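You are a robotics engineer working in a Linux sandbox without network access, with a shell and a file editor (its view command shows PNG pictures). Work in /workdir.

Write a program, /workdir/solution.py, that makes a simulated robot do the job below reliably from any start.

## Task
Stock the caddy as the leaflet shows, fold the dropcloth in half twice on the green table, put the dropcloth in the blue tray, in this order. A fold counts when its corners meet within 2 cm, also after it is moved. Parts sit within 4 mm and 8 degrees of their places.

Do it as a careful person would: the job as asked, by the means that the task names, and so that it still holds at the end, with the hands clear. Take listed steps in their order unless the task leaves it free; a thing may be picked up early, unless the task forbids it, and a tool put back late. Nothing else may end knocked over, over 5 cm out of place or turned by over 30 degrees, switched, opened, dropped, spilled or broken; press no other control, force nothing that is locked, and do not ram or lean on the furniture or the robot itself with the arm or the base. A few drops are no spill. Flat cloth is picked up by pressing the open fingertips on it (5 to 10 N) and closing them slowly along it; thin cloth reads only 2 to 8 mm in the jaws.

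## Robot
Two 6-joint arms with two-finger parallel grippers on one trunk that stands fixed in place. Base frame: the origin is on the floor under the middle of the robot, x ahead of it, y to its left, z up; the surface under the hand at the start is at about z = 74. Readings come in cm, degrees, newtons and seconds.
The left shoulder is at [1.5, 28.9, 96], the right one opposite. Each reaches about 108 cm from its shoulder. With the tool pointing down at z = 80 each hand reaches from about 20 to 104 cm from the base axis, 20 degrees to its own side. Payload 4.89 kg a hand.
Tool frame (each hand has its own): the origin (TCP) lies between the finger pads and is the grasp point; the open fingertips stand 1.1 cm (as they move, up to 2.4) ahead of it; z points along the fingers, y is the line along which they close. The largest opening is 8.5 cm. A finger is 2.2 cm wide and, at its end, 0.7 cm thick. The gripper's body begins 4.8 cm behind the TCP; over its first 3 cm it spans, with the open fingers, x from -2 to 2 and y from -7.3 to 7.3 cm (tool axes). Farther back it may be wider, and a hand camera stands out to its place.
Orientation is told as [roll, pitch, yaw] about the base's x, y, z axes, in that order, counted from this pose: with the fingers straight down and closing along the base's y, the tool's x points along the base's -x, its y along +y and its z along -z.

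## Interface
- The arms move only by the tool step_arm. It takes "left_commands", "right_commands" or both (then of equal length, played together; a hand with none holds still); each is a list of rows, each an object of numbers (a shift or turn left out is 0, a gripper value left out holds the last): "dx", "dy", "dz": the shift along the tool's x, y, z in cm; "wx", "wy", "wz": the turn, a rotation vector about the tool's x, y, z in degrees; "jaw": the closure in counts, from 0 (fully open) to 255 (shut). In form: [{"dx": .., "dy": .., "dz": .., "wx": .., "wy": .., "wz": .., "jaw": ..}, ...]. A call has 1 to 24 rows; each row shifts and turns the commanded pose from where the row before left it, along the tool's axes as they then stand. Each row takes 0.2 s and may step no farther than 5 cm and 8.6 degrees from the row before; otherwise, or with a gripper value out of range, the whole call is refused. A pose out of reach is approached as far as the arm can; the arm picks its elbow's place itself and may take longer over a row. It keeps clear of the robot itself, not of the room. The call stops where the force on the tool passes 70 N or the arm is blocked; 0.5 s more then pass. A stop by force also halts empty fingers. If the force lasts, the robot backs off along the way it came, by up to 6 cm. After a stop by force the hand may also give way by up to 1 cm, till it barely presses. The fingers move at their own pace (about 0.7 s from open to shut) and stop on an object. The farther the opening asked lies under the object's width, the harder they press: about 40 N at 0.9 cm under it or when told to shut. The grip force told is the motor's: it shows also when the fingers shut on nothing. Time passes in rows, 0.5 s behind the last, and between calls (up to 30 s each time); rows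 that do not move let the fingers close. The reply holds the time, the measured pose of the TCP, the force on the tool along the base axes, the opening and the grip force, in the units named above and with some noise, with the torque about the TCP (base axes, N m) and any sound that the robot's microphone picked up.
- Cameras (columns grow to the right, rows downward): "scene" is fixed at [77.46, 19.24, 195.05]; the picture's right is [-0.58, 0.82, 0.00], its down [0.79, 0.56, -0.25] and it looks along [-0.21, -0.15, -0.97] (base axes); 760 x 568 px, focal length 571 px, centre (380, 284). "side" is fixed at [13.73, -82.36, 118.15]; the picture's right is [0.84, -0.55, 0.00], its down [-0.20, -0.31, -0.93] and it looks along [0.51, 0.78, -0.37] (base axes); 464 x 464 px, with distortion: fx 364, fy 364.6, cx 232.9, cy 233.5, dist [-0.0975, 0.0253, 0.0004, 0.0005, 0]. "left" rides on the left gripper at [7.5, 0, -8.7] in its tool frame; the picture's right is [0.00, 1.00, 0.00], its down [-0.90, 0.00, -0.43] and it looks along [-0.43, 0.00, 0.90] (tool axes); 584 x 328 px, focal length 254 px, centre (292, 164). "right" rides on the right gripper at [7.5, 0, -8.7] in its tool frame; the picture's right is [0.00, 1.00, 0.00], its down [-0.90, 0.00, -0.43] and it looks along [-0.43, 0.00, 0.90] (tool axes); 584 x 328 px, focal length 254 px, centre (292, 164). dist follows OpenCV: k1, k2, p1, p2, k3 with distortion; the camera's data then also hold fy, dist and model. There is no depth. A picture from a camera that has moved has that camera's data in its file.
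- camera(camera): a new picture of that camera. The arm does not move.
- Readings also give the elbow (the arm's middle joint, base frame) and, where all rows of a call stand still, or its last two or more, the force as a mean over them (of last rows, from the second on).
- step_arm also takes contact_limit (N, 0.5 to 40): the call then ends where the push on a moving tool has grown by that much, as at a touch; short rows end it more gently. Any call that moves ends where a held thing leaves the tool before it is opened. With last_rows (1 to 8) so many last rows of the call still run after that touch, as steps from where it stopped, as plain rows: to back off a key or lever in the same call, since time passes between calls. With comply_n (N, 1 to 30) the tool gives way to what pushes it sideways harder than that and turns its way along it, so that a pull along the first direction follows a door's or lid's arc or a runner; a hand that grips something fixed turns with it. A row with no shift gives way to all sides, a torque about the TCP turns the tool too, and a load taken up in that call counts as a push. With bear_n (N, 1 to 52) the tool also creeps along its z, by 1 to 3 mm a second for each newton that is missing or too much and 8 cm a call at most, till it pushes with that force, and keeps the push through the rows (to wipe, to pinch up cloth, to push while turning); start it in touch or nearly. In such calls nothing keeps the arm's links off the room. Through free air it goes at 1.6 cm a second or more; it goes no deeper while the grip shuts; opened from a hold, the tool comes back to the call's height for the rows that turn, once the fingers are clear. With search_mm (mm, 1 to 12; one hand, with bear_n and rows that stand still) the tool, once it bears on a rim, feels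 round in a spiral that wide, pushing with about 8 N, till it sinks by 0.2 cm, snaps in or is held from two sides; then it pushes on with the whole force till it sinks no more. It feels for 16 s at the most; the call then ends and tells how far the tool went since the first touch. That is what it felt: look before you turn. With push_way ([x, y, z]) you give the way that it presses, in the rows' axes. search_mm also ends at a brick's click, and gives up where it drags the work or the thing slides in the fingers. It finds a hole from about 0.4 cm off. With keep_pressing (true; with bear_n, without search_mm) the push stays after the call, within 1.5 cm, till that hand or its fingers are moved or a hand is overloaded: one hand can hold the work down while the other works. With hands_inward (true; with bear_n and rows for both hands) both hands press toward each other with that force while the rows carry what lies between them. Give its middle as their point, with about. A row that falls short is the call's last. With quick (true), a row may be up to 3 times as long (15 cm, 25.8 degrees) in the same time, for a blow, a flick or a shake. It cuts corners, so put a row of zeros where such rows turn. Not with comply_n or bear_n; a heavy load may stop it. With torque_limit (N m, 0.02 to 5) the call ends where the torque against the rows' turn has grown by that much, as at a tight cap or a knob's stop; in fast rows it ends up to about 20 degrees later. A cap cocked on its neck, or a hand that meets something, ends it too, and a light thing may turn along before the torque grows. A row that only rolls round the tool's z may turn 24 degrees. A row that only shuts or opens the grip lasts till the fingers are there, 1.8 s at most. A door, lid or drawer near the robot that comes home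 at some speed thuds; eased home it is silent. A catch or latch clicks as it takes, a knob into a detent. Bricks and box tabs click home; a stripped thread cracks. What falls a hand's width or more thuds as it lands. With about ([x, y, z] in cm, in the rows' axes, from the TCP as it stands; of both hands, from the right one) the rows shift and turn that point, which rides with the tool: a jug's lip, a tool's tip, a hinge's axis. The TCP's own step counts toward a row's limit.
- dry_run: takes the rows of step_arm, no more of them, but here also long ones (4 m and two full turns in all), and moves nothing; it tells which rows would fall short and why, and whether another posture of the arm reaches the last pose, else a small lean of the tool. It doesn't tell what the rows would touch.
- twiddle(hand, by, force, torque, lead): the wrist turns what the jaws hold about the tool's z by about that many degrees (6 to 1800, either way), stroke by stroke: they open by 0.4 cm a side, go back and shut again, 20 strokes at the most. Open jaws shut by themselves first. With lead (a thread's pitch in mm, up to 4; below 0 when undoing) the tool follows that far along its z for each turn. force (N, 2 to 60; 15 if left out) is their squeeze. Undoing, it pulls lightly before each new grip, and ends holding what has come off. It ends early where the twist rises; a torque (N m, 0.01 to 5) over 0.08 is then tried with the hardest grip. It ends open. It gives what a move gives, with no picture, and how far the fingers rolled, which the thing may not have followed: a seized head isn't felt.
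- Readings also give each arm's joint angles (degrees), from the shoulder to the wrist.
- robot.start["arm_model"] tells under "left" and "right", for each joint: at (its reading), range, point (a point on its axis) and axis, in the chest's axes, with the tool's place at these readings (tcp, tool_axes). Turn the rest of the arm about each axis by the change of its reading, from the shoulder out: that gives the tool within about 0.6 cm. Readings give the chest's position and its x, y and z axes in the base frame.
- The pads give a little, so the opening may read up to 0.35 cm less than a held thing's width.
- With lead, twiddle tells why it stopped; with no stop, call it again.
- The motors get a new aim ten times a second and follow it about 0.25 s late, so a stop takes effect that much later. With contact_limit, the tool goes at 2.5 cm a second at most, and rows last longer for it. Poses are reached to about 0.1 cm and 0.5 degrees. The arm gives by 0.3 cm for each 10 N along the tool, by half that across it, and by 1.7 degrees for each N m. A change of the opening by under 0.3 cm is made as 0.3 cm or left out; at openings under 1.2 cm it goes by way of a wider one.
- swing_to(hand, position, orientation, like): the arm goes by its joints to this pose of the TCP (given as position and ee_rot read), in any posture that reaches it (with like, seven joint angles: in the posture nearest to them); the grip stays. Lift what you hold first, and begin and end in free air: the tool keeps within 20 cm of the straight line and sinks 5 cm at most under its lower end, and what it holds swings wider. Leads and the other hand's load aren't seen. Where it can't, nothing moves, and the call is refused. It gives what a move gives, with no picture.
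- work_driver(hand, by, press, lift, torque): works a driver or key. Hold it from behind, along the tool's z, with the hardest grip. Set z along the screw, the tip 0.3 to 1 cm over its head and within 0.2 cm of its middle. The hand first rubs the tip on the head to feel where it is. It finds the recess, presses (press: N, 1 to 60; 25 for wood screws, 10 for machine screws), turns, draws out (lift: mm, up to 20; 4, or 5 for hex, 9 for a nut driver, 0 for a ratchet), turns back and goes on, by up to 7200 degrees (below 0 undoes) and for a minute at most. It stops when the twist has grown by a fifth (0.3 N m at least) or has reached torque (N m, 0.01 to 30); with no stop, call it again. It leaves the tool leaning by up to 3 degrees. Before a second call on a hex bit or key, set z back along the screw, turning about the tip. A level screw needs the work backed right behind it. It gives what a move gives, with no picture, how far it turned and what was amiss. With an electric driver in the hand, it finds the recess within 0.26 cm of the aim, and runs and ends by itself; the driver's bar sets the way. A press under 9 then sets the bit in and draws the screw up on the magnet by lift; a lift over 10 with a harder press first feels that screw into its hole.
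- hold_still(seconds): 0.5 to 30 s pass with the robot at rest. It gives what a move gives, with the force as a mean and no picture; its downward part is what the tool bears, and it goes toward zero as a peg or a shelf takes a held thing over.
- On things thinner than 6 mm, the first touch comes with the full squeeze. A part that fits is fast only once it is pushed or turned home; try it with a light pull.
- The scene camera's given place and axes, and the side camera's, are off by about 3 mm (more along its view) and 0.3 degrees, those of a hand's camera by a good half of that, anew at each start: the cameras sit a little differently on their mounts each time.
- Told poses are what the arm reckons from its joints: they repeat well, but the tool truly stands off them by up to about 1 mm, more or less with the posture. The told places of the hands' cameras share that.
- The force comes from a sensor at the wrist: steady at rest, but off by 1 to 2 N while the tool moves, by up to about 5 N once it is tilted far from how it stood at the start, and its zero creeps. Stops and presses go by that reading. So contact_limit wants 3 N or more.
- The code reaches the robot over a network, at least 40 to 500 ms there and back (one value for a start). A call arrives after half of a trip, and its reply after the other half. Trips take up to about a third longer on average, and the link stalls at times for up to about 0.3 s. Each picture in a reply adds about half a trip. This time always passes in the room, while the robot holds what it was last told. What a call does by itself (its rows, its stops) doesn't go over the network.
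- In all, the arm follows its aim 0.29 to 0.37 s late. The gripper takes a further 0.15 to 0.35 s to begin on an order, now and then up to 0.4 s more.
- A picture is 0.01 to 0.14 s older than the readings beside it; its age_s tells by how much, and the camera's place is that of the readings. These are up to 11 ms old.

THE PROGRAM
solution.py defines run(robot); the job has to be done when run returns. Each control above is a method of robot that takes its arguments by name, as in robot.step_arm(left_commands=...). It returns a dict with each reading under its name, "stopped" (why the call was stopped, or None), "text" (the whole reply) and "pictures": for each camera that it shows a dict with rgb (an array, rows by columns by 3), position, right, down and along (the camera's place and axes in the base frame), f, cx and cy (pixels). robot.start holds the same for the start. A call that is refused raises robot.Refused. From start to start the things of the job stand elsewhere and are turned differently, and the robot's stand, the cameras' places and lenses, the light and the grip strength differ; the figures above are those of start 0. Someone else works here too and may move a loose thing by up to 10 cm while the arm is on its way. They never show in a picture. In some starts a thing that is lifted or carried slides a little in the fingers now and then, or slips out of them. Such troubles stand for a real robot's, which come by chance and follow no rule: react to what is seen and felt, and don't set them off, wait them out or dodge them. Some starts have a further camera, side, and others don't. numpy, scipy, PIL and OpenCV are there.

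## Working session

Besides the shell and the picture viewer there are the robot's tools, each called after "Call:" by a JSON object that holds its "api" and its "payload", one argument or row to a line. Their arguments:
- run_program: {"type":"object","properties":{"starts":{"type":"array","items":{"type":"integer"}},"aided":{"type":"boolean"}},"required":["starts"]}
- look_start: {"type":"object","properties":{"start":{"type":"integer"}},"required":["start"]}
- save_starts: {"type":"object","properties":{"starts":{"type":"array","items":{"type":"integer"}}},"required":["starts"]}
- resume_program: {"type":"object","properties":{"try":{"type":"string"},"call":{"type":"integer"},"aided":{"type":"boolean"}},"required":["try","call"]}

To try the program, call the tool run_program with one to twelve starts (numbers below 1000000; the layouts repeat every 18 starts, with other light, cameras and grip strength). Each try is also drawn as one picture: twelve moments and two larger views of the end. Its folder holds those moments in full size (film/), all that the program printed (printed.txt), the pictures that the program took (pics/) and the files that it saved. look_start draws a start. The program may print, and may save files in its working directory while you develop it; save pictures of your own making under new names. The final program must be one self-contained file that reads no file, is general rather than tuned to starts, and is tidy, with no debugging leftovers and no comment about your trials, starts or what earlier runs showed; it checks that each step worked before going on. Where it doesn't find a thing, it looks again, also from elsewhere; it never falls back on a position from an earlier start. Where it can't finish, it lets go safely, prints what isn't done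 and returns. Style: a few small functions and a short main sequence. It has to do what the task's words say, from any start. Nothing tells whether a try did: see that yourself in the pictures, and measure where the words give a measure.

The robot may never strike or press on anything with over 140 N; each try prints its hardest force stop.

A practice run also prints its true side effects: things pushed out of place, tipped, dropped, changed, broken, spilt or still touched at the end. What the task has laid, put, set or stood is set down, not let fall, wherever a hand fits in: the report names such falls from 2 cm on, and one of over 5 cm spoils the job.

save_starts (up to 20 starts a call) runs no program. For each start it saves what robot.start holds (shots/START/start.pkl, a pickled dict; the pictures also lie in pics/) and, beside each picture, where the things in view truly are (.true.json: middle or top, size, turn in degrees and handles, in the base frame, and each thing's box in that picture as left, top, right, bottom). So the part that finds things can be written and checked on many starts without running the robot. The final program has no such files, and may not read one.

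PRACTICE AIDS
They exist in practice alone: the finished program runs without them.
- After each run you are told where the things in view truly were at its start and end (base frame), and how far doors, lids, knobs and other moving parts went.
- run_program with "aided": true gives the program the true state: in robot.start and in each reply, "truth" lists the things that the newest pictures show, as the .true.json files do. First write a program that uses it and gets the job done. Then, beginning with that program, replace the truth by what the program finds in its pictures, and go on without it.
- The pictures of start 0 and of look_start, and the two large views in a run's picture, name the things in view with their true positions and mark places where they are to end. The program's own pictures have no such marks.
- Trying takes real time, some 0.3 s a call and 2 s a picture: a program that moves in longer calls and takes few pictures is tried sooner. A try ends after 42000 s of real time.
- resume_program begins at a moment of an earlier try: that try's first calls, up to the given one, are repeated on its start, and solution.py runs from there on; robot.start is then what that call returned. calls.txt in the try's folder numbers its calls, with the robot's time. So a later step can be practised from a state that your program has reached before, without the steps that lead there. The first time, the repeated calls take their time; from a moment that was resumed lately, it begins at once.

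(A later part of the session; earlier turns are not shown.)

```bash
cd /workdir; cat src/p4_stock.py; cat src/p9_main.py; cat build.py
```

```text
# ---------------------------------------------------------------- stocking the caddy

CARRY = TABLE + 14
Grasp = namedtuple("Grasp", "tool hover over exit")


class Part:
    """A part, its seat in the caddy's frame, and the height at which it meets that seat."""

    def __init__(self, name, shape, colour, seat, rim, rivals=()):
        self.name, self.shape, self.tint, self.rivals = name, shape, colour, rivals
        self.seat, self.rim = vec(*seat), rim
        self.pose, self.held, self.seated = None, None, False


def leaflet_parts(patches):
    """The parts in the leaflet's order; each pot belongs in the well behind the patch of its colour."""
    white = patches[(patches[:, 2] - norm(patches[:, :2])).argmax()]
    return [Part("sanding block", BLOCK, white + (0.03, -0.02, -1.1), SLOT, CADDY_TOP),
            Part("tape roll", TAPE, white + (-0.49, 0.49, -0.4), HUB, TABLE + 2.4),
            Part("filler bottle", BOTTLE, white + (0.62, -0.85, -0.7), HUB, TABLE + 2.4),
            *(Part("roller sleeve", SLEEVE, white + (0.03, -0.58, -0.4), peg, TABLE + 6) for peg in PEGS),
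            *(Part("sample pot", POT, patch, (WELL_X, y), CADDY_TOP, patches) for patch, y in zip(patches, WELLS_Y))]


def solid_of(shape, pose):
    radius = shape.radius + 0.07 * (shape is POT)
    return Solid(pose.place[:2], heading(pose.axes[:, 0]), vec(*shape.half), radius,
                 pose.place[2], pose.place[2] + shape.height)


class Bench:
    """Where the caddy, the parts and the furniture were last seen."""

    def __init__(self, caddy, corner, shelf, parts):
        self.caddy, self.corner, self.shelf, self.parts, self.tray = caddy, corner, shelf, parts, None

    def in_caddy(self, xy, z):
        return Pose(placed(vec(*xy, z), self.caddy[:2], self.caddy[2]), spin(self.caddy[2]))

    def caddy_solids(self):
        blocks = [((0, 0), (9.2, 13), 0, CADDY_FLOOR), ((-5.4, 0), (3.8, 13), 0, CADDY_TOP),
                  (SLOT, (5.2, 1.9), 0, CADDY_TOP), *((peg, (0, 0), 0.35, TABLE + 6) for peg in PEGS)]
        return [Solid(self.in_caddy(xy, 0).place[:2], self.caddy[2], vec(*half), radius, TABLE, top)
                for xy, half, radius, top in blocks]

    def stocked_caddy(self):
        return Solid(self.caddy[:2], self.caddy[2], vec(9.2, 13), 0, TABLE, CADDY_FLOOR + 10)

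    def part_solids(self, without=None):
        poses = [(part, self.in_caddy(part.seat, CADDY_FLOOR) if part.seated else part.pose) for part in self.parts]
        return [solid_of(part.shape, pose) for part, pose in poses if pose and part is not without]

    def furniture(self):
        """The table, and the leaflet's stand with its shelf, legs and sloping board."""
        return [Solid(self.corner + (35, 63), 0, vec(35, 63), 0, 0, TABLE),
                Solid(self.shelf + (10, 0), 0, vec(10, 22.4), 0, SHELF_TOP - 1.8, SHELF_TOP),
                Solid(self.shelf + (12.5, 0), 0, vec(10, 20), 0, TABLE, SHELF_TOP),
                Solid(self.shelf + (11, 0), 0, vec(10, 21.5), 0, SHELF_TOP, SHELF_TOP + 27, 0.72)]

    def solids(self, without=None):
        return self.furniture() + self.caddy_solids() + self.part_solids(without)


def survey_views(arms, caddy):
    """Pictures that together cover the table around the caddy."""
    rise(arms, RIGHT)
    eyes = ((2, 4, 38, 18), (4, 25, 40, 15), (18, 22, 40, 10), (18, 4, 40, 10), (22, -9, 35, 12))
    return [arms.view(RIGHT, vec(caddy[:2] + (x, y), TABLE + z), 0, pitch, 1.5) for x, y, z, pitch in eyes]


def rise(arms, hand, height=CARRY + 4.5):
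    """Lift a hand over the things on the table; near an end of its reach it is drawn toward the middle."""
    if arms.aim[hand].place[2] < height - 0.5:
        inward = vec(unit(SHOULDER[hand] + (50, 0) - arms.aim[hand].place[:2]), 0)
        poses = [shifted(at_height(arms.aim[hand], height), inward * draw) for draw in (0, 4, 9)]
        arms.move(hand, next((pose for pose in poses if arms.reaches({hand: [pose]})), poses[0]), step=3)


def study_bench(arms):
    """Find the caddy, calibrate the right camera on it, then find the furniture and the parts."""
    for eye in ((42, -35), (58, -35), (45, -10), (35, -55), (45, 15)):
        first = arms.view(RIGHT, vec(*eye, TABLE + 48), width=1.5)
        caddy = find_caddy([first], vec(*eye) + (8, 0), (28, 32))
        if caddy is not None:
            break
    else:
        raise Setback("the caddy was not found")
    views = ((-3, -4, 30, 70, 15), (-3, 4, 30, -70, 15), (-5, 0, 34, 0, 20))
    close = [arms.view(RIGHT, vec(caddy[:2] + (x, y), TABLE + z), yaw, pitch) for x, y, z, yaw, pitch in views]
    wide = survey_views(arms, caddy)
    caddy, arms.camera_error[RIGHT] = calibrate([first, wide[0], *close], caddy)
    pictures = [picture.correct(arms.camera_error[RIGHT]) for picture in [first, *close, *wide]]
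    bench = Bench(caddy, *find_furniture(pictures, caddy), leaflet_parts(patch_tints(close[-1], caddy)))
    note("bench", bench.caddy, bench.corner - caddy[:2], bench.shelf - caddy[:2])
    find_parts(pictures, bench)
    return bench


def find_parts(pictures, bench):
    """Note where each part that is not yet seated stands."""
    low, high = bench.corner + (2.6, -1), vec(bench.shelf[0] + 2, bench.caddy[1] + 45)
    for part in bench.parts:
        part.pose = None
    for part in bench.parts:
        if not part.seated:
            others = bench.part_solids()
            found = find_standing(pictures, part, (low + high) / 2, (high - low) / 2, 0.2)
            part.pose = next((pose for pose in found if gap(pose.place + (0, 0, 2), others) > 1), None)


def survey(arms, bench):
    pictures = survey_views(arms, bench.caddy)
    locate_caddy(pictures[0], bench, bench.part_solids())
    find_parts(pictures, bench)


def locate_caddy(picture, bench, solids):
    caddy, quality = fit_caddy([picture], bench.caddy, solids)
    note("caddy", caddy, quality)
    if quality < 0.6:
        caddy = find_caddy([picture], bench.caddy[:2], (13, 13))
    if caddy is None:
        raise Setback("the caddy is not where it was")
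    bench.caddy = caddy


def locate_part(arms, part):
    """Measure a part from close above."""
    if part.pose is None:
        raise Setback("it was not found")
    rise(arms, RIGHT)
    picture = arms.view(RIGHT, vec(part.pose.place[:2] - (8, 0), TABLE + 26.5), 0, 0, part.shape.width + 1.4)
    found = find_standing([picture], part, part.pose.place[:2], (1.5, 1.5), 0.1)
    if not found:
        raise Setback("it is no longer where it was")
    part.pose = found[0]


def grasp_poses(shape, pose, lean):
    """Tool poses that would hold a standing part, each with a cost for being awkward or off the wanted lean."""
    yaws, offsets, rolls = range(-120, 121, 15), (0,), (0,)
    if shape is BLOCK:
        yaws = [wrap(heading(pose.axes[:, 0]) + flip) for flip in (0, 180)]
        offsets, rolls = (0, -1.5, 1.5, -3, 3, -3.8, 3.8), (0, -7, 7)
    sides = (-4.38, 4.38) if shape is TAPE else (0,)
    pitches = (0, -15, 15, -30, 30, -45, 45, -60, 60)
    for yaw, pitch, roll, offset, side, share in product(yaws, pitches, rolls, offsets, sides, (1, 0.7)):
        axes = tool_axes(yaw, pitch, roll)
        pad = pose.place + placed(vec(offset, side, shape.height - shape.depth * share + 1), (0, 0), yaw)
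        cost = abs(yaw) / 400 + abs(offset) / 15 + abs(pitch - lean) / 50 + 0.5 * bool(pitch - lean or roll) + 0.7 * (1 - share)
        yield cost, Pose(pad - axes[:, 2] * (fingertip(shape.width) - 1), axes)


def check_grasp(bench, part, tool):
    """The way to and from a grasp, and the least room that the hand and the part have on it."""
    shape, solids = part.shape, bench.solids(part)
    hand = spread_out(tool, hand_points(shape.width + 1.4))
    body = hand[(hand - tool.place) @ tool.axes[:, 2] < -5]
    back = -6 * tool.axes[:, 2]
    over = back + (0, 0, max(0, CARRY - hand[:, 2].min() - back[2]))
    room = min(gap(hand, solids).min(), gap(body, [solid_of(shape, part.pose)]).min(), forearm_room(RIGHT, tool, solids),
               *(gap(hand + back + (over - back) * share, solids).min() for share in (0, 0.3, 0.6)))
    rim = spread_out(part.pose, shape.top[:, 0])
    overlap = rim[:, 0].max() - bench.shelf[0] + 1.2 if rim[:, 1].min() < bench.shelf[1] + 23.5 else 0
    exits = [vec(0, 0, 0.4)]
    if overlap > 0:
        exits = [vec(-overlap, overlap * slant, 0.4) for slant in (0, -0.6, 0.6, -1.2, 1.2, -2, 2)]
    both = np.concatenate([hand, rim])
    rooms = [min(gap(both + way + (0, 0, lift), solids).min() for lift in (0, 3, 6)) for way in exits]
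    best = int(np.argmax(np.minimum(rooms, 0.8)))
    return min(room, rooms[best]), Grasp(tool, shifted(tool, back), shifted(tool, over), exits[best])


def plan_grasp(arms, bench, part, lean=0):
    """The least awkward grasp that has room and is in reach, or None."""
    rated = []
    for cost, tool in sorted(grasp_poses(part.shape, part.pose, lean), key=lambda entry: entry[0]):
        if len(rated) > 6 and max(entry[0] for entry in rated) > 1.1 - cost:
            break
        room, grasp = check_grasp(bench, part, tool)
        if room > 0.25:
            rated.append((min(room, 1.1) - cost, room, grasp))
    for _, room, grasp in sorted(rated, key=lambda entry: -entry[0])[:25]:
        if arms.reaches({RIGHT: [grasp.over, grasp.hover, grasp.tool, shifted(grasp.tool, grasp.exit + (0, 0, CARRY - TABLE))]}):
            note("grasp", part.name, room, grasp.tool.place, grasp.tool.axes[:, 2], heading(-grasp.tool.axes[:, 0]), grasp.exit)
            return grasp
    return None


def holds(arms, part):
    return abs(arms.width(RIGHT) - part.shape.width) < 0.4 and arms.squeeze(RIGHT) > 4


def pick_up(arms, part, grasp):
    """Take a part and lift it over the others; its pose in the tool frame goes into part.held."""
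    shape = part.shape
    arms.move(RIGHT, grasp.over, width=shape.width + 1.4)
    if arms.feel(RIGHT, grasp.hover, grasp.tool):
        guesses = [shifted(part.pose, vec(shift, 0)) for shift in around(0.4)]
        pose, quality = best_fit([arms.look(RIGHT)], shape, guesses, STANDING)
        note("before closing", pose.place - part.pose.place, quality)
        if quality > FAIR_FIT - 0.1 and norm(pose.place - part.pose.place) < 0.6:
            arms.grip([RIGHT], shape.width - (0.4 if shape is TAPE else 0.7))
    if not holds(arms, part):
        arms.grip([RIGHT], shape.width + 1.4)
        arms.move(RIGHT, grasp.hover, grasp.over, step=1.5)
        raise Setback("the fingers did not get hold of it")
    part.held, part.pose = relative(grasp.tool, part.pose), None
    out = shifted(grasp.tool, grasp.exit)
    up = shifted(out, (0, 0, CARRY - TABLE - grasp.exit[2]))
    arms.move(RIGHT, out, out, up, up, step=(0.8, 1, 3, 1))


def carrying(held, pose):
    """The tool pose that brings a held part to this pose."""
    return compose(pose, relative(held, Pose(np.zeros(3), np.eye(3))))


def plan_release(arms, bench, part, spot, turns):
    """Of the part's possible turns at a spot, the one that leaves the hand most room; None if there is none."""
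    hand, solids, rated = hand_points(part.shape.width + 0.8), bench.solids(part), []
    for angle in turns:
        tool = carrying(part.held, Pose(spot.place, spot.axes @ spin(angle)))
        room = min(gap(spread_out(tool, hand), solids).min(), forearm_room(RIGHT, tool, solids))
        if room > 0.05:
            rated.append((min(room, 0.7) - abs(wrap(heading(tool.axes[:, 1]) - 90)) / 100, angle, tool))
    for _, angle, tool in sorted(rated, key=lambda entry: -entry[0])[:12]:
        if arms.reaches({RIGHT: [shifted(tool, (0, 0, CARRY - spot.place[2])), tool]}):
            return angle
    return None


def measure_held(arms, bench, part):
    """Measure the part in the fingers and the caddy under it in one picture."""
    if not holds(arms, part):
        raise Setback("it slipped out of the fingers")
    picture = arms.look(RIGHT)
    held, quality = find_in_hand(picture, part.shape, part.held)
    note("held", held.place - part.held.place, turn_between(part.held.axes, held.axes), quality)
    if quality > FAIR_FIT:
        part.held = held
    locate_caddy(picture, bench, bench.part_solids() + [solid_of(part.shape, compose(picture.tool, part.held))])


def insert(arms, bench, part):
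    """Lower the held part into its seat; tells whether it went in."""
    turns = (0, 180) if part.shape is BLOCK else range(0, 360, 5)
    angle = plan_release(arms, bench, part, bench.in_caddy(part.seat, CADDY_FLOOR), turns)
    if angle is None:
        return False

    def tool(xy, z):
        spot = bench.in_caddy(xy, z)
        return carrying(part.held, Pose(spot.place, spot.axes @ spin(angle)))

    for shift in [vec(0, 0), *around(0.14)[:5]]:
        arms.move(RIGHT, tool((WELL_X, part.seat[1]), CARRY), step=4)
        measure_held(arms, bench, part)
        above, start = tool(part.seat + shift, CARRY), tool(part.seat + shift, part.rim + 0.7)
        arms.move(RIGHT, above, above, start, step=2.5)
        error = vec((compose(arms.pose(RIGHT), part.held).place - compose(start, part.held).place)[:2], 0)
        end = shifted(tool(part.seat + shift, CADDY_FLOOR - 0.7), -error)
        arms.feel(RIGHT, shifted(start, -error), end, limit=5, step=0.3)
        foot = compose(arms.pose(RIGHT), part.held).place[2]
        note("insert", part.name, shift, error, foot)
        if holds(arms, part) and foot < (part.rim + 0.35 if part.shape is TAPE else CADDY_FLOOR + 0.8):
            return True
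        arms.move(RIGHT, above, above, step=2)
    return False


def let_go(arms, part):
    arms.grip([RIGHT], part.shape.width + 0.8)
    part.held = None
    clear = shifted(arms.aim[RIGHT], -6 * arms.aim[RIGHT].axes[:, 2])
    arms.move(RIGHT, clear, at_height(clear, max(clear.place[2], CARRY + 4.5)), step=(2, 3))


def set_aside(arms, bench, part):
    """Stand the held part on the roomiest free spot of the table."""
    spots = level_grid(bench.caddy[:2] + (13, 12), (14, 18), TABLE + 2, 2).reshape(-1, 3)
    shelf = Solid(bench.shelf + (7, 0), 0, vec(10, 24), 0, TABLE, SHELF_TOP)
    cloth_side = Solid(bench.caddy[:2] + (0, 56), 0, vec(60, 30), 0, TABLE, SHELF_TOP)
    room = gap(spots, bench.caddy_solids()[1:] + bench.part_solids(part) + [shelf, cloth_side]
               + [bench.caddy_solids()[0]._replace(top=SHELF_TOP)])
    for index in np.argsort(-room)[:40]:
        spot = Pose(vec(spots[index, :2], TABLE), np.eye(3))
        angle = plan_release(arms, bench, part, spot, (0, 180) if part.shape is BLOCK else range(0, 360, 15))
        if angle is not None:
            down = carrying(part.held, Pose(spot.place, spin(angle)))
            above = shifted(down, (0, 0, CARRY - TABLE))
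            arms.move(RIGHT, at_height(arms.aim[RIGHT], max(arms.aim[RIGHT].place[2], above.place[2])), above, above,
                      shifted(down, (0, 0, 2.5)), step=3)
            arms.feel(RIGHT, shifted(down, (0, 0, -0.3)), limit=4, step=0.3)
            part.pose = Pose(spot.place, spin(angle))
            return let_go(arms, part)
    raise Unfinished(f"there is no room to put the {part.name} down")


def is_seated(pictures, bench, part):
    seat = bench.in_caddy(part.seat, CADDY_FLOOR)
    pose, quality = fit_part(pictures, part.shape, seat, (0.3, 0.3, 0.2, 1, 1, 2), bench.part_solids(part))
    note("seated?", part.name, pose.place - seat.place, quality)
    return quality > 0.42 and norm(pose.place - seat.place) < 0.7


def make_room(arms, bench, part):
    """Move the nearest loose neighbour of a part out of the way."""
    others = [other for other in bench.parts if other.pose and other is not part]
    for other in sorted(others, key=lambda other: norm(other.pose.place - part.pose.place))[:2]:
        locate_part(arms, other)
        grasp = plan_grasp(arms, bench, other)
        if grasp:
            pick_up(arms, other, grasp)
            return set_aside(arms, bench, other)
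    raise Setback("there is no room to take hold of it")


def advance(arms, bench, part):
    """Bring a part into its seat, or at least a step nearer to that."""
    locate_part(arms, part)
    upright = Pose(bench.in_caddy(part.seat, CADDY_FLOOR + part.shape.height - part.shape.depth + 1).place, tool_axes())
    lean = 0 if arms.reaches({RIGHT: [at_height(upright, CARRY), upright]}) else 15
    grasp = plan_grasp(arms, bench, part, lean)
    if grasp is None:
        return make_room(arms, bench, part)
    pick_up(arms, part, grasp)
    if grasp.tool.axes[2, 2] > -toward(lean + 2)[0] or not insert(arms, bench, part):
        return set_aside(arms, bench, part)
    let_go(arms, part)
    part.seated = is_seated([arms.look(RIGHT)], bench, part)


def recover(arms, bench):
    """After a setback: put down what is held and look the table over again."""
    for part in bench.parts:
        if part.held and holds(arms, part):
            set_aside(arms, bench, part)
        part.held = None
    survey(arms, bench)


def stock_caddy(arms, bench):
    for part in bench.parts:
        for _ in range(7):
            try:
                advance(arms, bench, part)
            except Setback as setback:
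                print(f"{part.name}: {setback}")
                recover(arms, bench)
            if part.seated:
                break
        else:
            raise Unfinished(f"the {part.name} is not in the caddy")


# ---------------------------------------------------------------- the job

def run(robot):
    arms = Arms(robot)
    arms.move(LEFT, Pose(vec(45, 45, 108), tool_axes()))
    bench = study_bench(arms)
    stock_caddy(arms, bench)
import sys,glob,re
src=''.join(open(f).read() for f in sorted(glob.glob('/workdir/src/p*.py')))
if 'final' in sys.argv: src=re.sub(r'^ *note\(.*\n','',src,flags=re.M)
else:
    src+=open('/workdir/dev.py').read()
    for f in sys.argv[1:]: src+='\n'+open(f).read()
open('/workdir/solution.py','w').write(src); compile(src,'s','exec'); print(src.count('\n'),'lines')
```

```bash
cd /workdir; cat xc.py; echo -----; cat x2.py; echo -----; cat dev.py; echo ----; cat fake.py; echo -----; cat t51.py; echo ----; cat t52.py
```

```text
import traceback
V=dict(pics=('taut','shaken'))
def begin(robot):
    if 'left_position' not in robot.start: robot.start=robot.hold_still(seconds=0.5)
    return Arms(robot)
def truth(arms,tag=''):
    for t in getattr(arms,'truth',None) or []:
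        if t['name']=='dropcloth':
            c=np.array(t['own_corners']); note('CLOTH',tag,c.tolist(),t['lies_open'],t['top_z'],'sides',norm(c-np.roll(c,-1,0)),'diag',norm(c[:2]-c[2:])); return c
def peek(arms,hands,tag,n=2):
    if tag in V['pics']:
        for h in list(hands)[:n]: arms.look(h)
        truth(arms,tag)
    return ''
def score(arms,done):
    V['pics']=('taut','shaken')
    c=truth(arms,'state')
    if c is None or not done: return ''
    D=norm(c[:,None]-c); A=D.max(); np.fill_diagonal(D,99); e=D.min(1).max() if done==1 else A
    _bi.print('F%d %.1f'%(done,e),end='; '); return 'ERR%d %.2f'%(done,e)
def with_pics(f):
    def g(*a): V['pics']=('over','pinched','hung'); return f(*a)
    return g
fold_lengthwise,fold_across,put_in_tray=map(with_pics,(fold_lengthwise,fold_across,put_in_tray))
def print(*a): note('PRINT',*a); _bi.print(str(a[0])[:44],end='; ')
-----
BUDGET=125*60
class Late(Exception): pass
_handle=handle
def handle(arms,bench,plans,force=8):
    if _tm.time()-_T0>BUDGET+(20*60 if plans.__name__ in('folding_plans','carrying_plans','spreading_plans') else 0): raise Late()
    _bi.print(plans.__name__[0],end='')
    return _handle(arms,bench,plans,force)
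def run(robot):
    arms=begin(robot)
    try:
        arms.move(LEFT, Pose(vec(45, 45, 108), tool_axes()))
        bench=study_bench(arms)
        try: stock_caddy(arms,bench)
        except Unfinished as e: print(e)
        note('STOCKED',[p.seated for p in bench.parts])
        stow_cloth(arms,bench); score(arms,3); _bi.print('DONE')
    except Late: _bi.print('late')
    except Exception as e: note('EXC',traceback.format_exc()); _bi.print('EXC',repr(e)[:90])
-----

# dev hooks
import pickle as _pk, time as _tm, sys as _sys, builtins as _bi
np.set_printoptions(precision=2,suppress=True,linewidth=200)
_LOG=open('log.txt','w',buffering=1); _T0=_tm.time(); _N=[0]
def _f(x):
    if isinstance(x,(float,np.floating)): return f'{x:.2f}'
    if isinstance(x,(list,tuple)): return '('+' '.join(map(_f,x))+')'
    return str(x)
def _who():
    f=_sys._getframe(2); n=[]
    while f and len(n)<2:
        c=f.f_code.co_name
        if c not in('send','follow','go','move','feel','grip','look','view','_look','<listcomp>','rise'): n.append(c)
        f=f.f_back
    return n[0]
def note(*a):
    if isinstance(a[0],dict) and 'stopped' in a[0]:
        r=a[0]
        for h in a[1]: _bi.print('  >',_who(),h[0],len(a[1][h]),r[h+'_position'],r[h+'_ee_rot'],'F',r[h+'_ft_force'],'w',r[h+'_grip_width'],r[h+'_grip_force'],'t',r['time_s'],round(_tm.time()-_T0),(r['stopped'] or '')[:110],file=_LOG)
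    else: _bi.print(*map(_f,a),file=_LOG)
def print(*a): _bi.print(*a); note('PRINT',*a)
def _look(self,hand):
    r=self.robot.camera(camera=hand); d=r['pictures'][hand]; _N[0]+=1; tag=_who(); self.truth=r.get('truth')
    _pk.dump(dict(pic=d,truth=r.get('truth'),tcp=tuple(self.pose(hand)),w=self.width(hand),tag=tag,hand=hand,err=self.camera_error[hand]),open(f'snap{_N[0]:03d}_{tag}.pkl','wb'))
    note('  snap',_N[0],tag,hand[0])
    return Picture(d,self.pose(hand),self.width(hand)).correct(self.camera_error[hand])
Arms.look=_look
_reaches=Arms.reaches
def _r(self,ways):
    ok=_reaches(self,ways)
    if not ok: note('  unreachable',[(h[0],[p.place for p in w]) for h,w in ways.items()])
    return ok
Arms.reaches=_r
----
exec(open('dv.py').read())
import sys
AM=pickle.load(open('shots/0/start.pkl','rb'))['arm_model']; LAY=pickle.load(open('layouts.pkl','rb'))
J=[0,1,3,4,5,6]
def rot(a,t):
    K=np.array([[0,-a[2],a[1]],[a[2],0,-a[0]],[-a[1],a[0],0]]); return np.eye(3)+np.sin(t)*K+(1-np.cos(t))*K@K
def fk(h,q):
    m=AM[h]; R=np.eye(3); p=np.zeros(3); ax=[]; pt=[]
    for k,j in enumerate(J):
        a=unit(np.array(m['axis'][j])); c=np.array(m['point'][j])+(0,0,96); ax.append(R@a); pt.append(R@c+p)
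        r=rot(a,np.radians(q[k]-m['at'][j])); p=p+R@(c-r@c); R=R@r
    return R@(np.array(m['tcp'])+(0,0,96))+p,R@np.array(m['tool_axes']).T,np.array(ax),np.array(pt)
def ik(h,q,pose):
    rg=np.array(AM[h]['range'])[J]
    for _ in range(12):
        p,R,ax,pt=fk(h,q); e=np.r_[pose.place-p,30*Rotation.from_matrix(pose.axes@R.T).as_rotvec()]
        if norm(e)<0.05: break
        Jc=np.r_[np.cross(ax,p-pt).T,30*ax.T]
        q=np.clip(q+np.degrees(np.linalg.solve(Jc.T@Jc+0.05*np.eye(6),Jc.T@e)).clip(-15,15),rg[:,0],rg[:,1])
    return q,norm(e)<0.3
def track(h,q,a,b):
    n=1+int(max(norm(b.place-a.place)/8,norm(turn_between(a.axes,b.axes))/15))
    for k in range(n):
        q,ok=ik(h,q,between(a,b,(k+1)/n))
        if not ok: return q,False
    return q,True
VERB=False
def truth(*a): return np.zeros((4,3))
def note(*a):
    if VERB and isinstance(a[0],str) and a[0] in('PLAN',): print('  ',*[np.round(x,0) if isinstance(x,float) else x for x in a[1:]])
def step_pose(P,row): return compose(P,Pose(vec(*[row.get(n,0) for n in('dx','dy','dz')]),turn(vec(*[row.get(n,0) for n in('wx','wy','wz')]))))
class Fake:
    class Refused(Exception): pass
    def __init__(s):
        s.q={h:np.array(AM[h]['at'])[J] for h in HANDS}; s.P={h:Pose(*fk(h,s.q[h])[:2]) for h in HANDS}; s.w={LEFT:8.5,RIGHT:8.5}; s.start=s.read(); s.fails=[]; s.rows=0
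    def read(s):
        r={'stopped':None}
        for h,p in s.P.items():
            r[h+'_position']=p.place; r[h+'_ee_rot']=Rotation.from_matrix(p.axes@np.diag([-1.,1,-1])).as_euler('xyz',degrees=True); r[h+'_ft_force']=[0,0,max(0,33*(74-p.place[2]-p.axes[2,2]*fingertip(s.w[h])))]; r[h+'_grip_width']=max(s.w[h],0.3); r[h+'_grip_force']=30
        return r
    def dry_run(s,**k):
        for h in HANDS:
            P,q=s.P[h],s.q[h]; rows=k.get(h+'_commands',[])
            if len(rows)>24 or sum(norm(vec(r['dx'],r['dy'],r['dz'])) for r in rows)>400: print('REFUSED'); raise s.Refused()
            for i,row in enumerate(rows):
                N=step_pose(P,row); q,ok=track(h,q,P,N); P=N
                if not ok: s.fails.append((h[0],i,np.round(N.place).tolist(),np.round(q).tolist())); return {'text':'short'}
        return {'text':'ok'}
    def camera(s,camera): return {'pictures':{camera:S0['pic']}}
    def step_arm(s,**k):
        for h in HANDS:
            for row in k.get(h+'_commands',[]):
                N=step_pose(s.P[h],row); s.q[h],ok=ik(h,s.q[h],N); s.P[h]=N
                if 'jaw' in row: s.w[h]=8.52-0.0334*row['jaw']
            assert len(k.get(h+'_commands',[]))<=24
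        s.rows+=max(len(k.get(h+'_commands',[])) for h in HANDS)+3
        r=s.read()
        if VERB: print('   ',*[(np.round(spread_out(s.P[h],vec(0,0,fingertip(s.w[h])))-(0,0,74),1).tolist(),np.round(r[h+'_ee_rot']).astype(int).tolist()) for h in HANDS if h+'_commands' in k],round(s.w[LEFT],1),*[x for x in k if 'comm' not in x])
        return r
S0=snaps(25,'',run='011')[0]
def poly(*c):
    c=[vec(*p) for p in c]; o=np.concatenate([np.linspace(a,b,int(norm(a-b)/0.2),endpoint=False) for a,b in zip(c,c[1:]+c[:1])])
    return Sheet(o,abs(cv2.contourArea(o.astype(np.float32))),o.mean(0),find_tips(o),True)
def rect(mid,lx,ly,yaw=0): return poly(*[placed(vec(i*lx/2,j*ly/2,0),mid,yaw)[:2] for i,j in((-1,-1),(1,-1),(1,1),(-1,1))])
def bench_of(k):
    c,T=LAY[k]; b=bench_at(*c[:2]); t=[t for t in T if 'tray' in t['name']][0]
    b.tray=Solid(vec(*t['top'][:2]),wrap(t['yaw']+90,180),vec(14.3,10.3),2,TABLE,TABLE+4)
    b.parts=leaflet_parts(np.random.rand(4,3))
    for p in b.parts: p.seated=True
    return b,np.array([t for t in T if t['name']=='dropcloth'][0]['own_corners'])[:,:2]
-----
exec(open('fake.py').read())
import traceback
def peek(*a): pass
VERB='v' in sys.argv
def attempt(name,f,*a):
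    R.fails.clear(); n=R.rows; t=time.process_time(); R.cpu=0
    try: r=f(*a); print(' ',name,'ok(%d) %ds cpu%.1f;'%(len(R.fails),round((R.rows-n)*0.2),time.process_time()-t-R.cpu),end=''); return r
    except Setback as e: print(name,'FAILED',e,len(R.fails),R.fails[:3]); raise
def timed(f):
    def g(s,**k):
        t=time.process_time(); r=f(s,**k); s.cpu=getattr(s,'cpu',0)+time.process_time()-t; return r
    return g
Fake.dry_run=timed(Fake.dry_run); Fake.step_arm=timed(Fake.step_arm)
def past(h):
    for back in (23,42): look_down(arms,{OTHER[h]:vec(max(fingertips_of(arms,h)[0][0]-back,30),lane(b)+SIDE[OTHER[h]]*5)},54)
def both(): look_down(arms,{h:vec(b.caddy[0]+8,lane(b)+SIDE[h]*15) for h in HANDS},50)
def pull_taut(arms): return present_hold(arms,HANDS).span
def step(name,h,rel,inw,edge=None):
    global short_edges
    past(h); hx=fingertips_of(arms,h)[0]
    short_edges=lambda s,held: [] if edge is None else [(hx+rel,unit(-vec(*rel)),toward(heading(-vec(*rel))+edge))]
    r=attempt(name,spread,arms,b,Sheet(None,0,0,[Tip(hx+rel,toward(inw),1,0.3)],True),h,True)
    return np.array([fingertips_of(arms,x)[0] for x in HANDS])
for k in [int(a) for a in sys.argv[1:] if a.isdigit()]:
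  try:
    b,c=bench_of(k); R=Fake(); arms=Arms(R); print('\nLAYOUT',k,b.caddy[:2],'lane %.0f'%(lane(b)-b.caddy[1]),b.tray.xy-b.caddy[:2],b.tray.yaw,end=''); both()
    sh=Sheet(None,0,0,[Tip(c[i],unit(c.mean(0)-c[i]),1,0.3) for i in(3,1)],True)
    park(arms,b,RIGHT); attempt('trail',handle,arms,b,trailing_plans(arms,b,sh))
    step('diag',LEFT,vec(-36,-22),30); let_go_of_cloth(arms,[LEFT])
    if 'long' in sys.argv: step('long',RIGHT,vec(-28,33),-30); let_go_of_cloth(arms,[RIGHT]); ends=step('edge',LEFT,vec(-27,-12),40,-90); let_go_of_cloth(arms,[LEFT]); h=RIGHT
    else:
        step('edge',RIGHT,vec(-25,18),10,90); let_go_of_cloth(arms,[RIGHT]); ends=step('edge2',LEFT,vec(-3,-31),130,90); let_go_of_cloth(arms,[RIGHT]); h=LEFT
    d=toward(heading(ends[0]-ends[1])-90); end=np.mean(ends,0)
    past(h); let_go_of_cloth(arms,[h]); both()
    hem=find_hem(rect(end-d*21,46,35,heading(d))); print(' hem',(hem-b.corner).round().tolist(),end='')
    attempt('F1',fold_lengthwise,arms,b,hem); m=np.mean([fingertips_of(arms,x)[0] for x in HANDS],0); both()
    attempt('F2',fold_across,arms,b,folded_corners(rect(m-(12.5,0),25.5,35.3),1)); m=np.mean([fingertips_of(arms,x)[0] for x in HANDS],0); both()
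    print(' at',(m-b.caddy[:2]).round(),end=''); park(arms,b,RIGHT)
    attempt('carry',handle,arms,b,carrying_plans(b,folded_corners(rect(m-(9,0),18,25.7),2)),10); let_go_of_cloth(arms,[LEFT])
  except Setback: print(traceback.format_exc()[-300:],R.fails[-2:])
----
import re,sys,numpy as np
run=sys.argv[1]
def arrs(l): return [np.array(list(map(float,m.split()))) for m in re.findall(r'\[([^\]]*)\]',l)]
def cl(l): return np.array([list(map(float,m.split())) for m in re.findall(r'\(([-\d. ]+)\)',l)[:4]])
for s in sys.argv[2:]:
    L=open(f'runs/{run}_start{s}/log.txt').read().split('\n'); print('==',s); row=''; c=None; sn=0
    for i,l in enumerate(L):
        if l.startswith('  snap'): sn=l.split()[1]
        if l.startswith('CLOTH seen'): c=cl(l); op=l.split('))')[1].split()[0]; row+=' open %s'%op; print(row); row=''
        if l.startswith('PINCH') and c is not None:
            m=re.match(r'PINCH \(\((\w) \[([^\]]*)\] (\S+) (\S+)',l); xy=np.array(list(map(float,m.group(2).split()))); d=np.linalg.norm(c[:,:2]-xy,axis=1)
            row+='%s c%d(%.1f,next %.0f) yaw%4.0f w%s'%(m.group(1),d.argmin(),d.min(),np.sort(d)[1],float(m.group(3)),m.group(4))
        if l.startswith('TAUT'): row+=' taut %s/%s'%tuple(l.split()[1:3])
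        if l.startswith('CLOTH taut') or l.startswith('CLOTH shaken'): row+=' %s#%s z%s'%(l.split()[1][0],sn,np.round(cl(l)[:,2]-74).astype(int).tolist())
        if l.startswith('RELEASE'): row+=' rel '+''.join(re.findall(r'\((\w) \[',l))
        if l.startswith('PRINT'): row+=' !'+l[6:50]
        if l.startswith('STATE'): row+=l.strip()+' '
    print(row)
```

```bash
cd /workdir; python3 t52.py 026 108 109 110 111 114 117 118 120 121 122 123 124 | cut -c1-150
```

```text
== 108
 open 0.18
STATE 0 False l c3(4.0,next 9) yaw  47 w0.24 open 0.33
r c1(3.6,next 15) yaw -71 w0.32 taut 45.16/3.15 t#51 z[17, 44, 27, 34] s#52 z[18, 44, 21, 33] rel l open 0.51
l c3(4.5,next 25) yaw  11 w0.32 taut 47.34/2.15 t#55 z[22, 44, 17, 46] s#56 z[21, 44, 17, 46] rel r open 0.44
r c2(3.8,next 17) yaw -64 w0.24 taut 39.23/1.70 t#59 z[34, 26, 48, 54] s#60 z[34, 22, 48, 54] rel l open 0.38
l c0(4.2,next 17) yaw 104 w0.20 taut 55.00/2.55 t#63 z[48, 26, 48, 24] s#64 z[48, 28, 48, 25] rel r open 0.47
r c3(4.1,next 18) yaw  37 w0.24 taut 29.94/0.90 t#67 z[48, 8, 4, 48] rel l open 0.78
l c0(2.0,next 31) yaw 104 w0.28 taut 30.54/2.15 t#70 z[51, 8, 4, 48] rel r open 0.77
 rel l open 0.78
STATE 0 True l c0(12.9,next 25) yaw  86 w0.24 rel lr open 0.51
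STATE 1 False ERR1 1.10 l c0(22.6,next 23) yaw -47 w0.32 open 0.23
r c2(3.7,next 4) yaw -87 w0.36 taut 34.82/2.55 t#86 z[34, 38, 49, 48] s#87 z[34, 38, 49, 48] rel l open 0.29

== 109
 open 0.17
STATE 0 False l c3(3.7,next 9) yaw  70 w0.40 open 0.34
r c1(4.1,next 9) yaw -67 w0.23 taut 50.03/2.90 t#51 z[42, 40, 20, 40] s#52 z[42, 40, 21, 40] rel l open 0.39
l c2(4.0,next 18) yaw 124 w0.23 taut 28.75/2.90 t#55 z[2, 48, 49, 4] rel r open 0.89
 rel l open 0.90
STATE 0 True l c2(17.5,next 25) yaw  92 w0.29 rel lr open 0.51
STATE 1 True ERR1 0.71 l c1(29.0,next 29) yaw  -0 w0.56 rel lr open 0.26
STATE 2 True ERR2 0.99  !dropcloth: there is no room to handle the cl open 0.26
STATE 2 True ERR2 0.99  !dropcloth: there is no room to handle the cl open 0.26
STATE 2 True ERR2 0.99  !dropcloth: there is no room to handle the cl open 0.26
STATE 2 True ERR2 0.99  !dropcloth: there is no room to handle the cl open 0.26
STATE 2 True ERR2 0.99  !dropcloth: there is no room to handle the cl open 0.26
STATE 2 True ERR2 0.99  !dropcloth: there is no room to handle the cl open 0.26
STATE 2 True ERR2 0.99  !dropcloth: there is no room to handle the cl open 0.26
STATE 2 True ERR2 0.99  !dropcloth: there is no room to handle the cl open 0.26
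STATE 2 True ERR2 0.99  !dropcloth: there is no room to handle the cl open 0.26
STATE 2 True ERR2 0.99  !dropcloth: there is no room to handle the cl open 0.26
STATE 2 True ERR2 0.99  !dropcloth: there is no room to handle the cl open 0.26
STATE 2 True ERR2 0.99  !dropcloth: there is no room to handle the cl open 0.26
STATE 2 True ERR2 0.99  !dropcloth: there is no room to handle the cl open 0.26
STATE 2 True ERR2 0.99  !dropcloth: there is no room to handle the cl open 0.26
STATE 2 True ERR2 0.99  !dropcloth: there is no room to handle the cl open 0.26
STATE 2 True ERR2 0.99  !dropcloth: there is no room to handle the cl open 0.26
STATE 2 True ERR2 0.99  !dropcloth: there is no room to handle the cl open 0.26
STATE 2 True ERR2 0.99  !dropcloth: there is no room to handle the cl open 0.26
STATE 2 True ERR2 0.99  !dropcloth: there is no room to handle the cl open 0.26
STATE 2 True ERR2 0.99  !dropcloth: there is no room to handle the cl open 0.26
STATE 2 True ERR2 0.99  !dropcloth: there is no room to handle the cl
== 110
 open 0.17
STATE 0 False l c3(4.4,next 8) yaw  40 w0.32 open 0.31
 !dropcloth: there is no room to handle the cl rel l open 0.25
STATE 0 False l c3(2.3,next 10) yaw  -8 w0.40 open 0.26
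 !dropcloth: there is no room to handle the cl rel l open 0.22
STATE 0 False l c0(4.6,next 7) yaw  -7 w0.21 open 0.32
 !dropcloth: there is no room to handle the cl rel l open 0.23
STATE 0 False l c0(4.5,next 10) yaw -21 w0.57 open 0.27
 !dropcloth: there is no room to handle the cl rel l open 0.20
STATE 0 False l c2(3.6,next 7) yaw  90 w0.53 open 0.33
 !dropcloth: there is no room to handle the cl rel l open 0.25
STATE 0 False l c2(9.4,next 10) yaw  15 w0.44 open 0.26
 !dropcloth: there is no room to handle the cl rel l open 0.15
STATE 0 False l c1(3.9,next 4) yaw 110 w0.53 open 0.21
 !dropcloth: there is no room to handle the cl rel l open 0.15
STATE 0 False l c3(0.6,next 10) yaw  36 w0.27 open 0.26

== 111
 !tape roll: the fingers did not get hold of i !tape roll: stopped in row 9 (right hand): th open 0.15
STATE 0 False l c3(4.2,next 7) yaw  69 w0.43 open 0.27
r c1(4.4,next 15) yaw -64 w0.24 taut 47.30/2.80 t#64 z[20, 40, 20, 40] s#65 z[22, 40, 20, 40] rel l open 0.42
l c2(3.8,next 13) yaw 127 w0.24 taut 27.54/2.25 t#68 z[7, 48, 49, 4] rel r open 0.71
r c0(4.8,next 24) yaw -43 w0.51 taut 50.68/2.50 t#71 z[40, 17, 42, 25] s#72 z[40, 17, 42, 26] rel r open 0.43
r c3(4.1,next 14) yaw -77 w0.24 taut 40.44/2.70 t#75 z[14, 14, 42, 40] s#76 z[14, 18, 42, 40] rel r open 0.66
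r c3(5.1,next 22) yaw  48 w0.35 taut 42.91/5.50 t#79 z[23, 16, 42, 41] s#80 z[24, 20, 42, 41] rel l open 0.56
l c1(3.1,next 13) yaw  44 w0.32 taut 44.26/3.20 t#83 z[24, 38, 15, 42] s#84 z[23, 38, 15, 41] rel r open 0.41
r c0(3.9,next 9) yaw -72 w0.24 taut 35.83/2.35 t#87 z[49, 46, 22, 21] s#88 z[49, 46, 25, 23] rel l open 0.62
l c3(3.6,next 25) yaw  -6 w0.24 taut 25.97/3.10 t#91 z[49, 8, 5, 48] rel r open 0.65
r c1(4.8,next 24) yaw -36 w0.35 taut 49.27/2.85 t#94 z[16, 40, 25, 42] s#95 z[15, 40, 25, 42] rel r open 0.44

== 114
 open 0.17
STATE 0 False l c3(4.4,next 8) yaw  49 w0.36 open 0.28
 !dropcloth: there is no room to handle the cl rel l open 0.24
STATE 0 False l c3(4.2,next 11) yaw-149 w0.31 open 0.20
 !dropcloth: there is no room to handle the cl rel l open 0.19
STATE 0 False l c2(4.2,next 4) yaw  28 w0.23 open 0.26
 !dropcloth: there is no room to handle the cl rel l open 0.20
STATE 0 False l c0(8.9,next 12) yaw  31 w0.23 open 0.28
 !dropcloth: there is no room to handle the cl rel l open 0.20
STATE 0 False l c0(4.7,next 9) yaw  22 w0.44 open 0.34
 !dropcloth: there is no room to handle the cl rel l open 0.20
STATE 0 False l c3(6.8,next 8) yaw -10 w0.44 open 0.17
 !dropcloth: there is no room to handle the cl rel l open 0.15
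STATE 0 False l c3(1.2,next 2) yaw  43 w0.36 open 0.20
 !dropcloth: there is no room to handle the cl rel l open 0.23
STATE 0 False l c2(4.6,next 5) yaw  46 w0.23 open 0.31
 !dropcloth: there is no room to handle the cl rel l open 0.25
STATE 0 False l c3(3.9,next 13) yaw  70 w0.23 open 0.45
 !dropcloth: there is no room to handle the cl rel l open 0.19
STATE 0 False l c2(3.5,next 6) yaw  59 w0.39 open 0.18

== 117
 open 0.16
STATE 0 False l c3(4.4,next 6) yaw  35 w0.47 open 0.34
r c1(4.0,next 13) yaw -60 w0.23 taut 49.17/1.80 t#52 z[17, 41, 19, 41] s#53 z[19, 41, 21, 41] rel l open 0.52
l c2(4.0,next 15) yaw 129 w0.23 taut 28.89/2.40 t#56 z[6, 49, 49, 4] rel r open 0.86
 rel l open 0.88
STATE 0 True l c2(19.2,next 25) yaw  98 w0.23 rel lr open 0.51
STATE 1 True ERR1 0.93 l c3(29.3,next 29) yaw   0 w0.51 rel lr open 0.26
STATE 2 True ERR2 1.42 l c0(20.6,next 21) yaw -91 w0.39 rel l
== 118
 open 0.15
STATE 0 False l c3(4.2,next 7) yaw  66 w0.24 open 0.28
r c1(4.4,next 14) yaw -58 w0.24 taut 49.23/1.80 t#52 z[16, 40, 20, 37] s#53 z[20, 40, 20, 37] rel l open 0.54
l c0(4.0,next 14) yaw  80 w0.24 taut 43.07/1.60 t#56 z[40, 40, 14, 14] s#57 z[40, 40, 14, 14] rel r open 0.81
r c2(3.9,next 32) yaw -45 w0.24 taut 55.00/2.45 t#60 z[40, 18, 40, 18] s#61 z[40, 20, 40, 20] rel l open 0.44
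l c1(3.6,next 20) yaw 137 w0.24 taut 28.89/1.60 t#64 z[5, 48, 48, 11] rel r open 0.63
r c3(4.6,next 22) yaw -18 w0.64 taut 48.79/2.35 t#67 z[25, 40, 18, 40] s#68 z[25, 40, 17, 40] rel r open 0.44
r c0(3.9,next 16) yaw -69 w0.24 taut 40.16/2.15 t#71 z[41, 40, 14, 13] s#72 z[41, 40, 16, 13] rel r open 0.67
r c2(4.1,next 23) yaw   5 w0.24 taut 33.39/1.80 t#75 z[20, 48, 41, 14] rel l open 0.47
l c3(3.8,next 10) yaw -12 w0.24 taut 33.14/1.85 t#78 z[20, 20, 51, 49] rel r open 0.59

== 120
 open 0.19
STATE 0 False l c3(3.9,next 7) yaw  56 w1.00 open 0.27
r c1(3.7,next 16) yaw -70 w0.24 taut 49.17/2.90 t#52 z[19, 41, 19, 41] s#53 z[23, 41, 23, 41] rel l open 0.45
l c2(4.1,next 11) yaw 126 w0.24 taut 29.01/2.30 t#56 z[6, 49, 48, 4] rel r open 0.86
 rel l open 0.88
STATE 0 True l c2(19.4,next 25) yaw  96 w0.24 rel lr open 0.54
STATE 1 False ERR1 5.04 l c3(3.1,next 4) yaw  41 w0.28 open 0.24
r c0(7.0,next 13) yaw -39 w0.32 taut 35.47/2.70 t#76 z[35, 31, 49, 50] s#77 z[35, 31, 49, 50] rel l open 0.33
l c1(2.5,next 9) yaw-107 w0.32 taut 18.81/11.60 t#80 z[51, 51, 27, 30] s#81 z[50, 51, 27, 29] !dropcloth: there is no room to handle the cl rel lr ope
STATE 0 False l c3(5.6,next 14) yaw -35 w0.32 open 0.37
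r c1(4.0,next 10) yaw -51 w0.24 taut 53.33/2.55 t#86 z[26, 41, 14, 43] s#87 z[26, 41, 19, 43] rel l open 0.61
l c2(4.1,next 24) yaw 141 w0.24 taut 30.91/2.95 t#90 z[7, 49, 49, 4] rel r open 0.84
 rel l open 0.86
STATE 0 True l c2(18.5,next 25) yaw 100 w0.24 rel lr open 0.53
STATE 1 False ERR1 4.86 
== 121
 open 0.16
STATE 0 False l c3(4.4,next 9) yaw  10 w0.32 open 0.31
r c1(3.6,next 22) yaw -51 w0.28 taut 49.71/2.55 t#53 z[17, 41, 20, 41] s#54 z[17, 41, 22, 41] rel l open 0.49
l c0(4.1,next 18) yaw  64 w0.24 taut 41.63/4.20 t#57 z[40, 41, 12, 13] s#58 z[40, 41, 13, 15] rel r open 0.71
r c3(3.8,next 23) yaw  -5 w0.24 taut 29.09/1.00 t#61 z[48, 12, 5, 48] rel l open 0.63
l c1(7.7,next 21) yaw  35 w0.32 taut 47.24/2.20 t#64 z[16, 38, 27, 42] s#65 z[21, 37, 28, 42] rel l open 0.46
l c2(4.1,next 12) yaw  66 w0.20 taut 42.15/1.25 t#68 z[14, 13, 42, 41] s#69 z[15, 13, 42, 41] rel l open 0.68
l c0(4.5,next 22) yaw  -7 w0.24 taut 33.07/1.50 t#72 z[44, 13, 21, 49] rel r open 0.49
r c2(10.2,next 17) yaw -29 w0.44 taut 37.81/2.30 t#75 z[52, 38, 42, 22] s#76 z[51, 38, 42, 28] rel r open 0.40
r c2(3.8,next 12) yaw  -4 w0.32 taut 43.37/2.30 t#79 z[39, 30, 42, 17] s#80 z[38, 29, 42, 20] rel r open 0.36
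r c3(3.1,next 16) yaw  65 w0.36 taut 24.90/2.20 t#83 z[52, 28, 12, 48] s#84 z[53, 31, 15, 48] rel l open 0.37

== 122
 open 0.18
STATE 0 False l c3(4.2,next 5) yaw  64 w0.41 open 0.30
r c1(4.2,next 15) yaw -62 w0.22 taut 50.68/3.35 t#52 z[17, 41, 21, 42] s#53 z[18, 41, 21, 43] rel l open 0.49
l c3(4.4,next 23) yaw  -0 w0.33 taut 53.03/2.90 t#56 z[23, 41, 19, 40] s#57 z[24, 41, 19, 40] rel r open 0.50
r c2(3.8,next 23) yaw -76 w0.22 taut 39.61/2.80 t#60 z[36, 21, 48, 48] s#61 z[36, 22, 48, 48] rel l open 0.35
l c1(4.2,next 19) yaw 104 w0.33 taut 24.00/2.90 t#64 z[6, 49, 48, 12] s#65 z[6, 49, 48, 12] rel r open 0.57
r c3(8.1,next 20) yaw -35 w0.22 taut 47.14/3.15 t#68 z[27, 41, 28, 34] s#69 z[27, 41, 28, 34] rel l open 0.36
 !dropcloth: there is no room to handle the cl rel r open 0.24
STATE 0 False l c1(3.6,next 6) yaw 127 w0.59 open 0.25

== 123
 open 0.18
STATE 0 False l c3(4.4,next 9) yaw  73 w0.28 open 0.33
r c1(3.8,next 17) yaw -45 w0.25 taut 48.85/2.95 t#51 z[16, 41, 21, 34] s#52 z[17, 41, 23, 34] rel l open 0.63
l c0(3.9,next 20) yaw  78 w0.25 taut 42.53/8.70 t#55 z[41, 41, 14, 13] s#56 z[41, 41, 15, 14] rel r open 0.74
r c3(4.2,next 24) yaw   3 w0.25 taut 27.09/1.30 t#59 z[49, 11, 4, 48] rel l open 0.61
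l c1(7.4,next 20) yaw  46 w0.35 taut 47.75/2.75 t#62 z[16, 37, 27, 41] s#63 z[15, 37, 27, 41] rel l open 0.45
l c2(4.2,next 11) yaw  73 w0.20 taut 39.60/2.80 t#66 z[13, 14, 42, 41] s#67 z[15, 15, 42, 41] rel l open 0.69
l c0(1.4,next 23) yaw   1 w0.25 taut 32.71/2.30 t#70 z[46, 9, 18, 49] rel r open 0.51
r c1(4.0,next 10) yaw-114 w0.25 taut 37.18/4.35 t#73 z[43, 42, 14, 14] s#74 z[43, 42, 15, 16] rel r open 0.61
r c3(3.9,next 18) yaw  -0 w0.25 taut 31.70/3.00 t#77 z[52, 24, 14, 42] rel l open 0.46
l c2(3.8,next 11) yaw -19 w0.25 taut 35.97/3.00 t#80 z[19, 20, 50, 50] rel r open 0.66
r c1(4.1,next 25) yaw   4 w0.25 taut 27.48/2.60 t#83 z[4, 49, 50, 6] rel l rel r open 0.77
STATE 0 False l c3(3.4,next 27) yaw  50 w0.25 open 0.35

== 124
 !sample pot: stopped in row 8 (right hand): t open 0.18
STATE 0 False l c3(4.3,next 7) yaw -32 w0.24 open 0.27
r c1(1.6,next 10) yaw -71 w0.24 taut 46.14/2.65 t#60 z[24, 46, 28, 43] s#61 z[23, 46, 28, 44] rel l open 0.56
l c3(4.4,next 32) yaw -18 w0.24 taut 52.52/2.50 t#64 z[21, 38, 17, 40] s#65 z[23, 38, 22, 40] rel r open 0.54
r c2(4.0,next 13) yaw -81 w0.24 taut 41.33/2.70 t#68 z[34, 12, 40, 40] s#69 z[34, 18, 40, 40] rel l open 0.38
l c1(3.7,next 18) yaw -10 w0.24 taut 29.06/2.00 t#72 z[4, 48, 48, 10] rel r open 0.67
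r c3(6.3,next 22) yaw -33 w0.48 taut 49.97/3.05 t#75 z[26, 41, 17, 37] s#76 z[26, 41, 17, 37] rel r open 0.46
r c2(4.1,next 23) yaw  22 w0.27 taut 30.76/1.40 t#79 z[13, 49, 49, 4] rel l open 0.56
l c3(3.9,next 11) yaw 123 w0.24 taut 43.09/1.40 t#82 z[12, 13, 42, 41] s#83 z[12, 16, 42, 41] rel l open 0.72
l c1(2.0,next 22) yaw   2 w0.27 taut 30.64/1.25 t#86 z[7, 45, 50, 14] rel r open 0.54
r c0(4.2,next 14) yaw-107 w0.24 taut 37.95/8.55 t#89 z[41, 45, 13, 12] s#90 z[41, 45, 15, 12] rel r open 0.62
```

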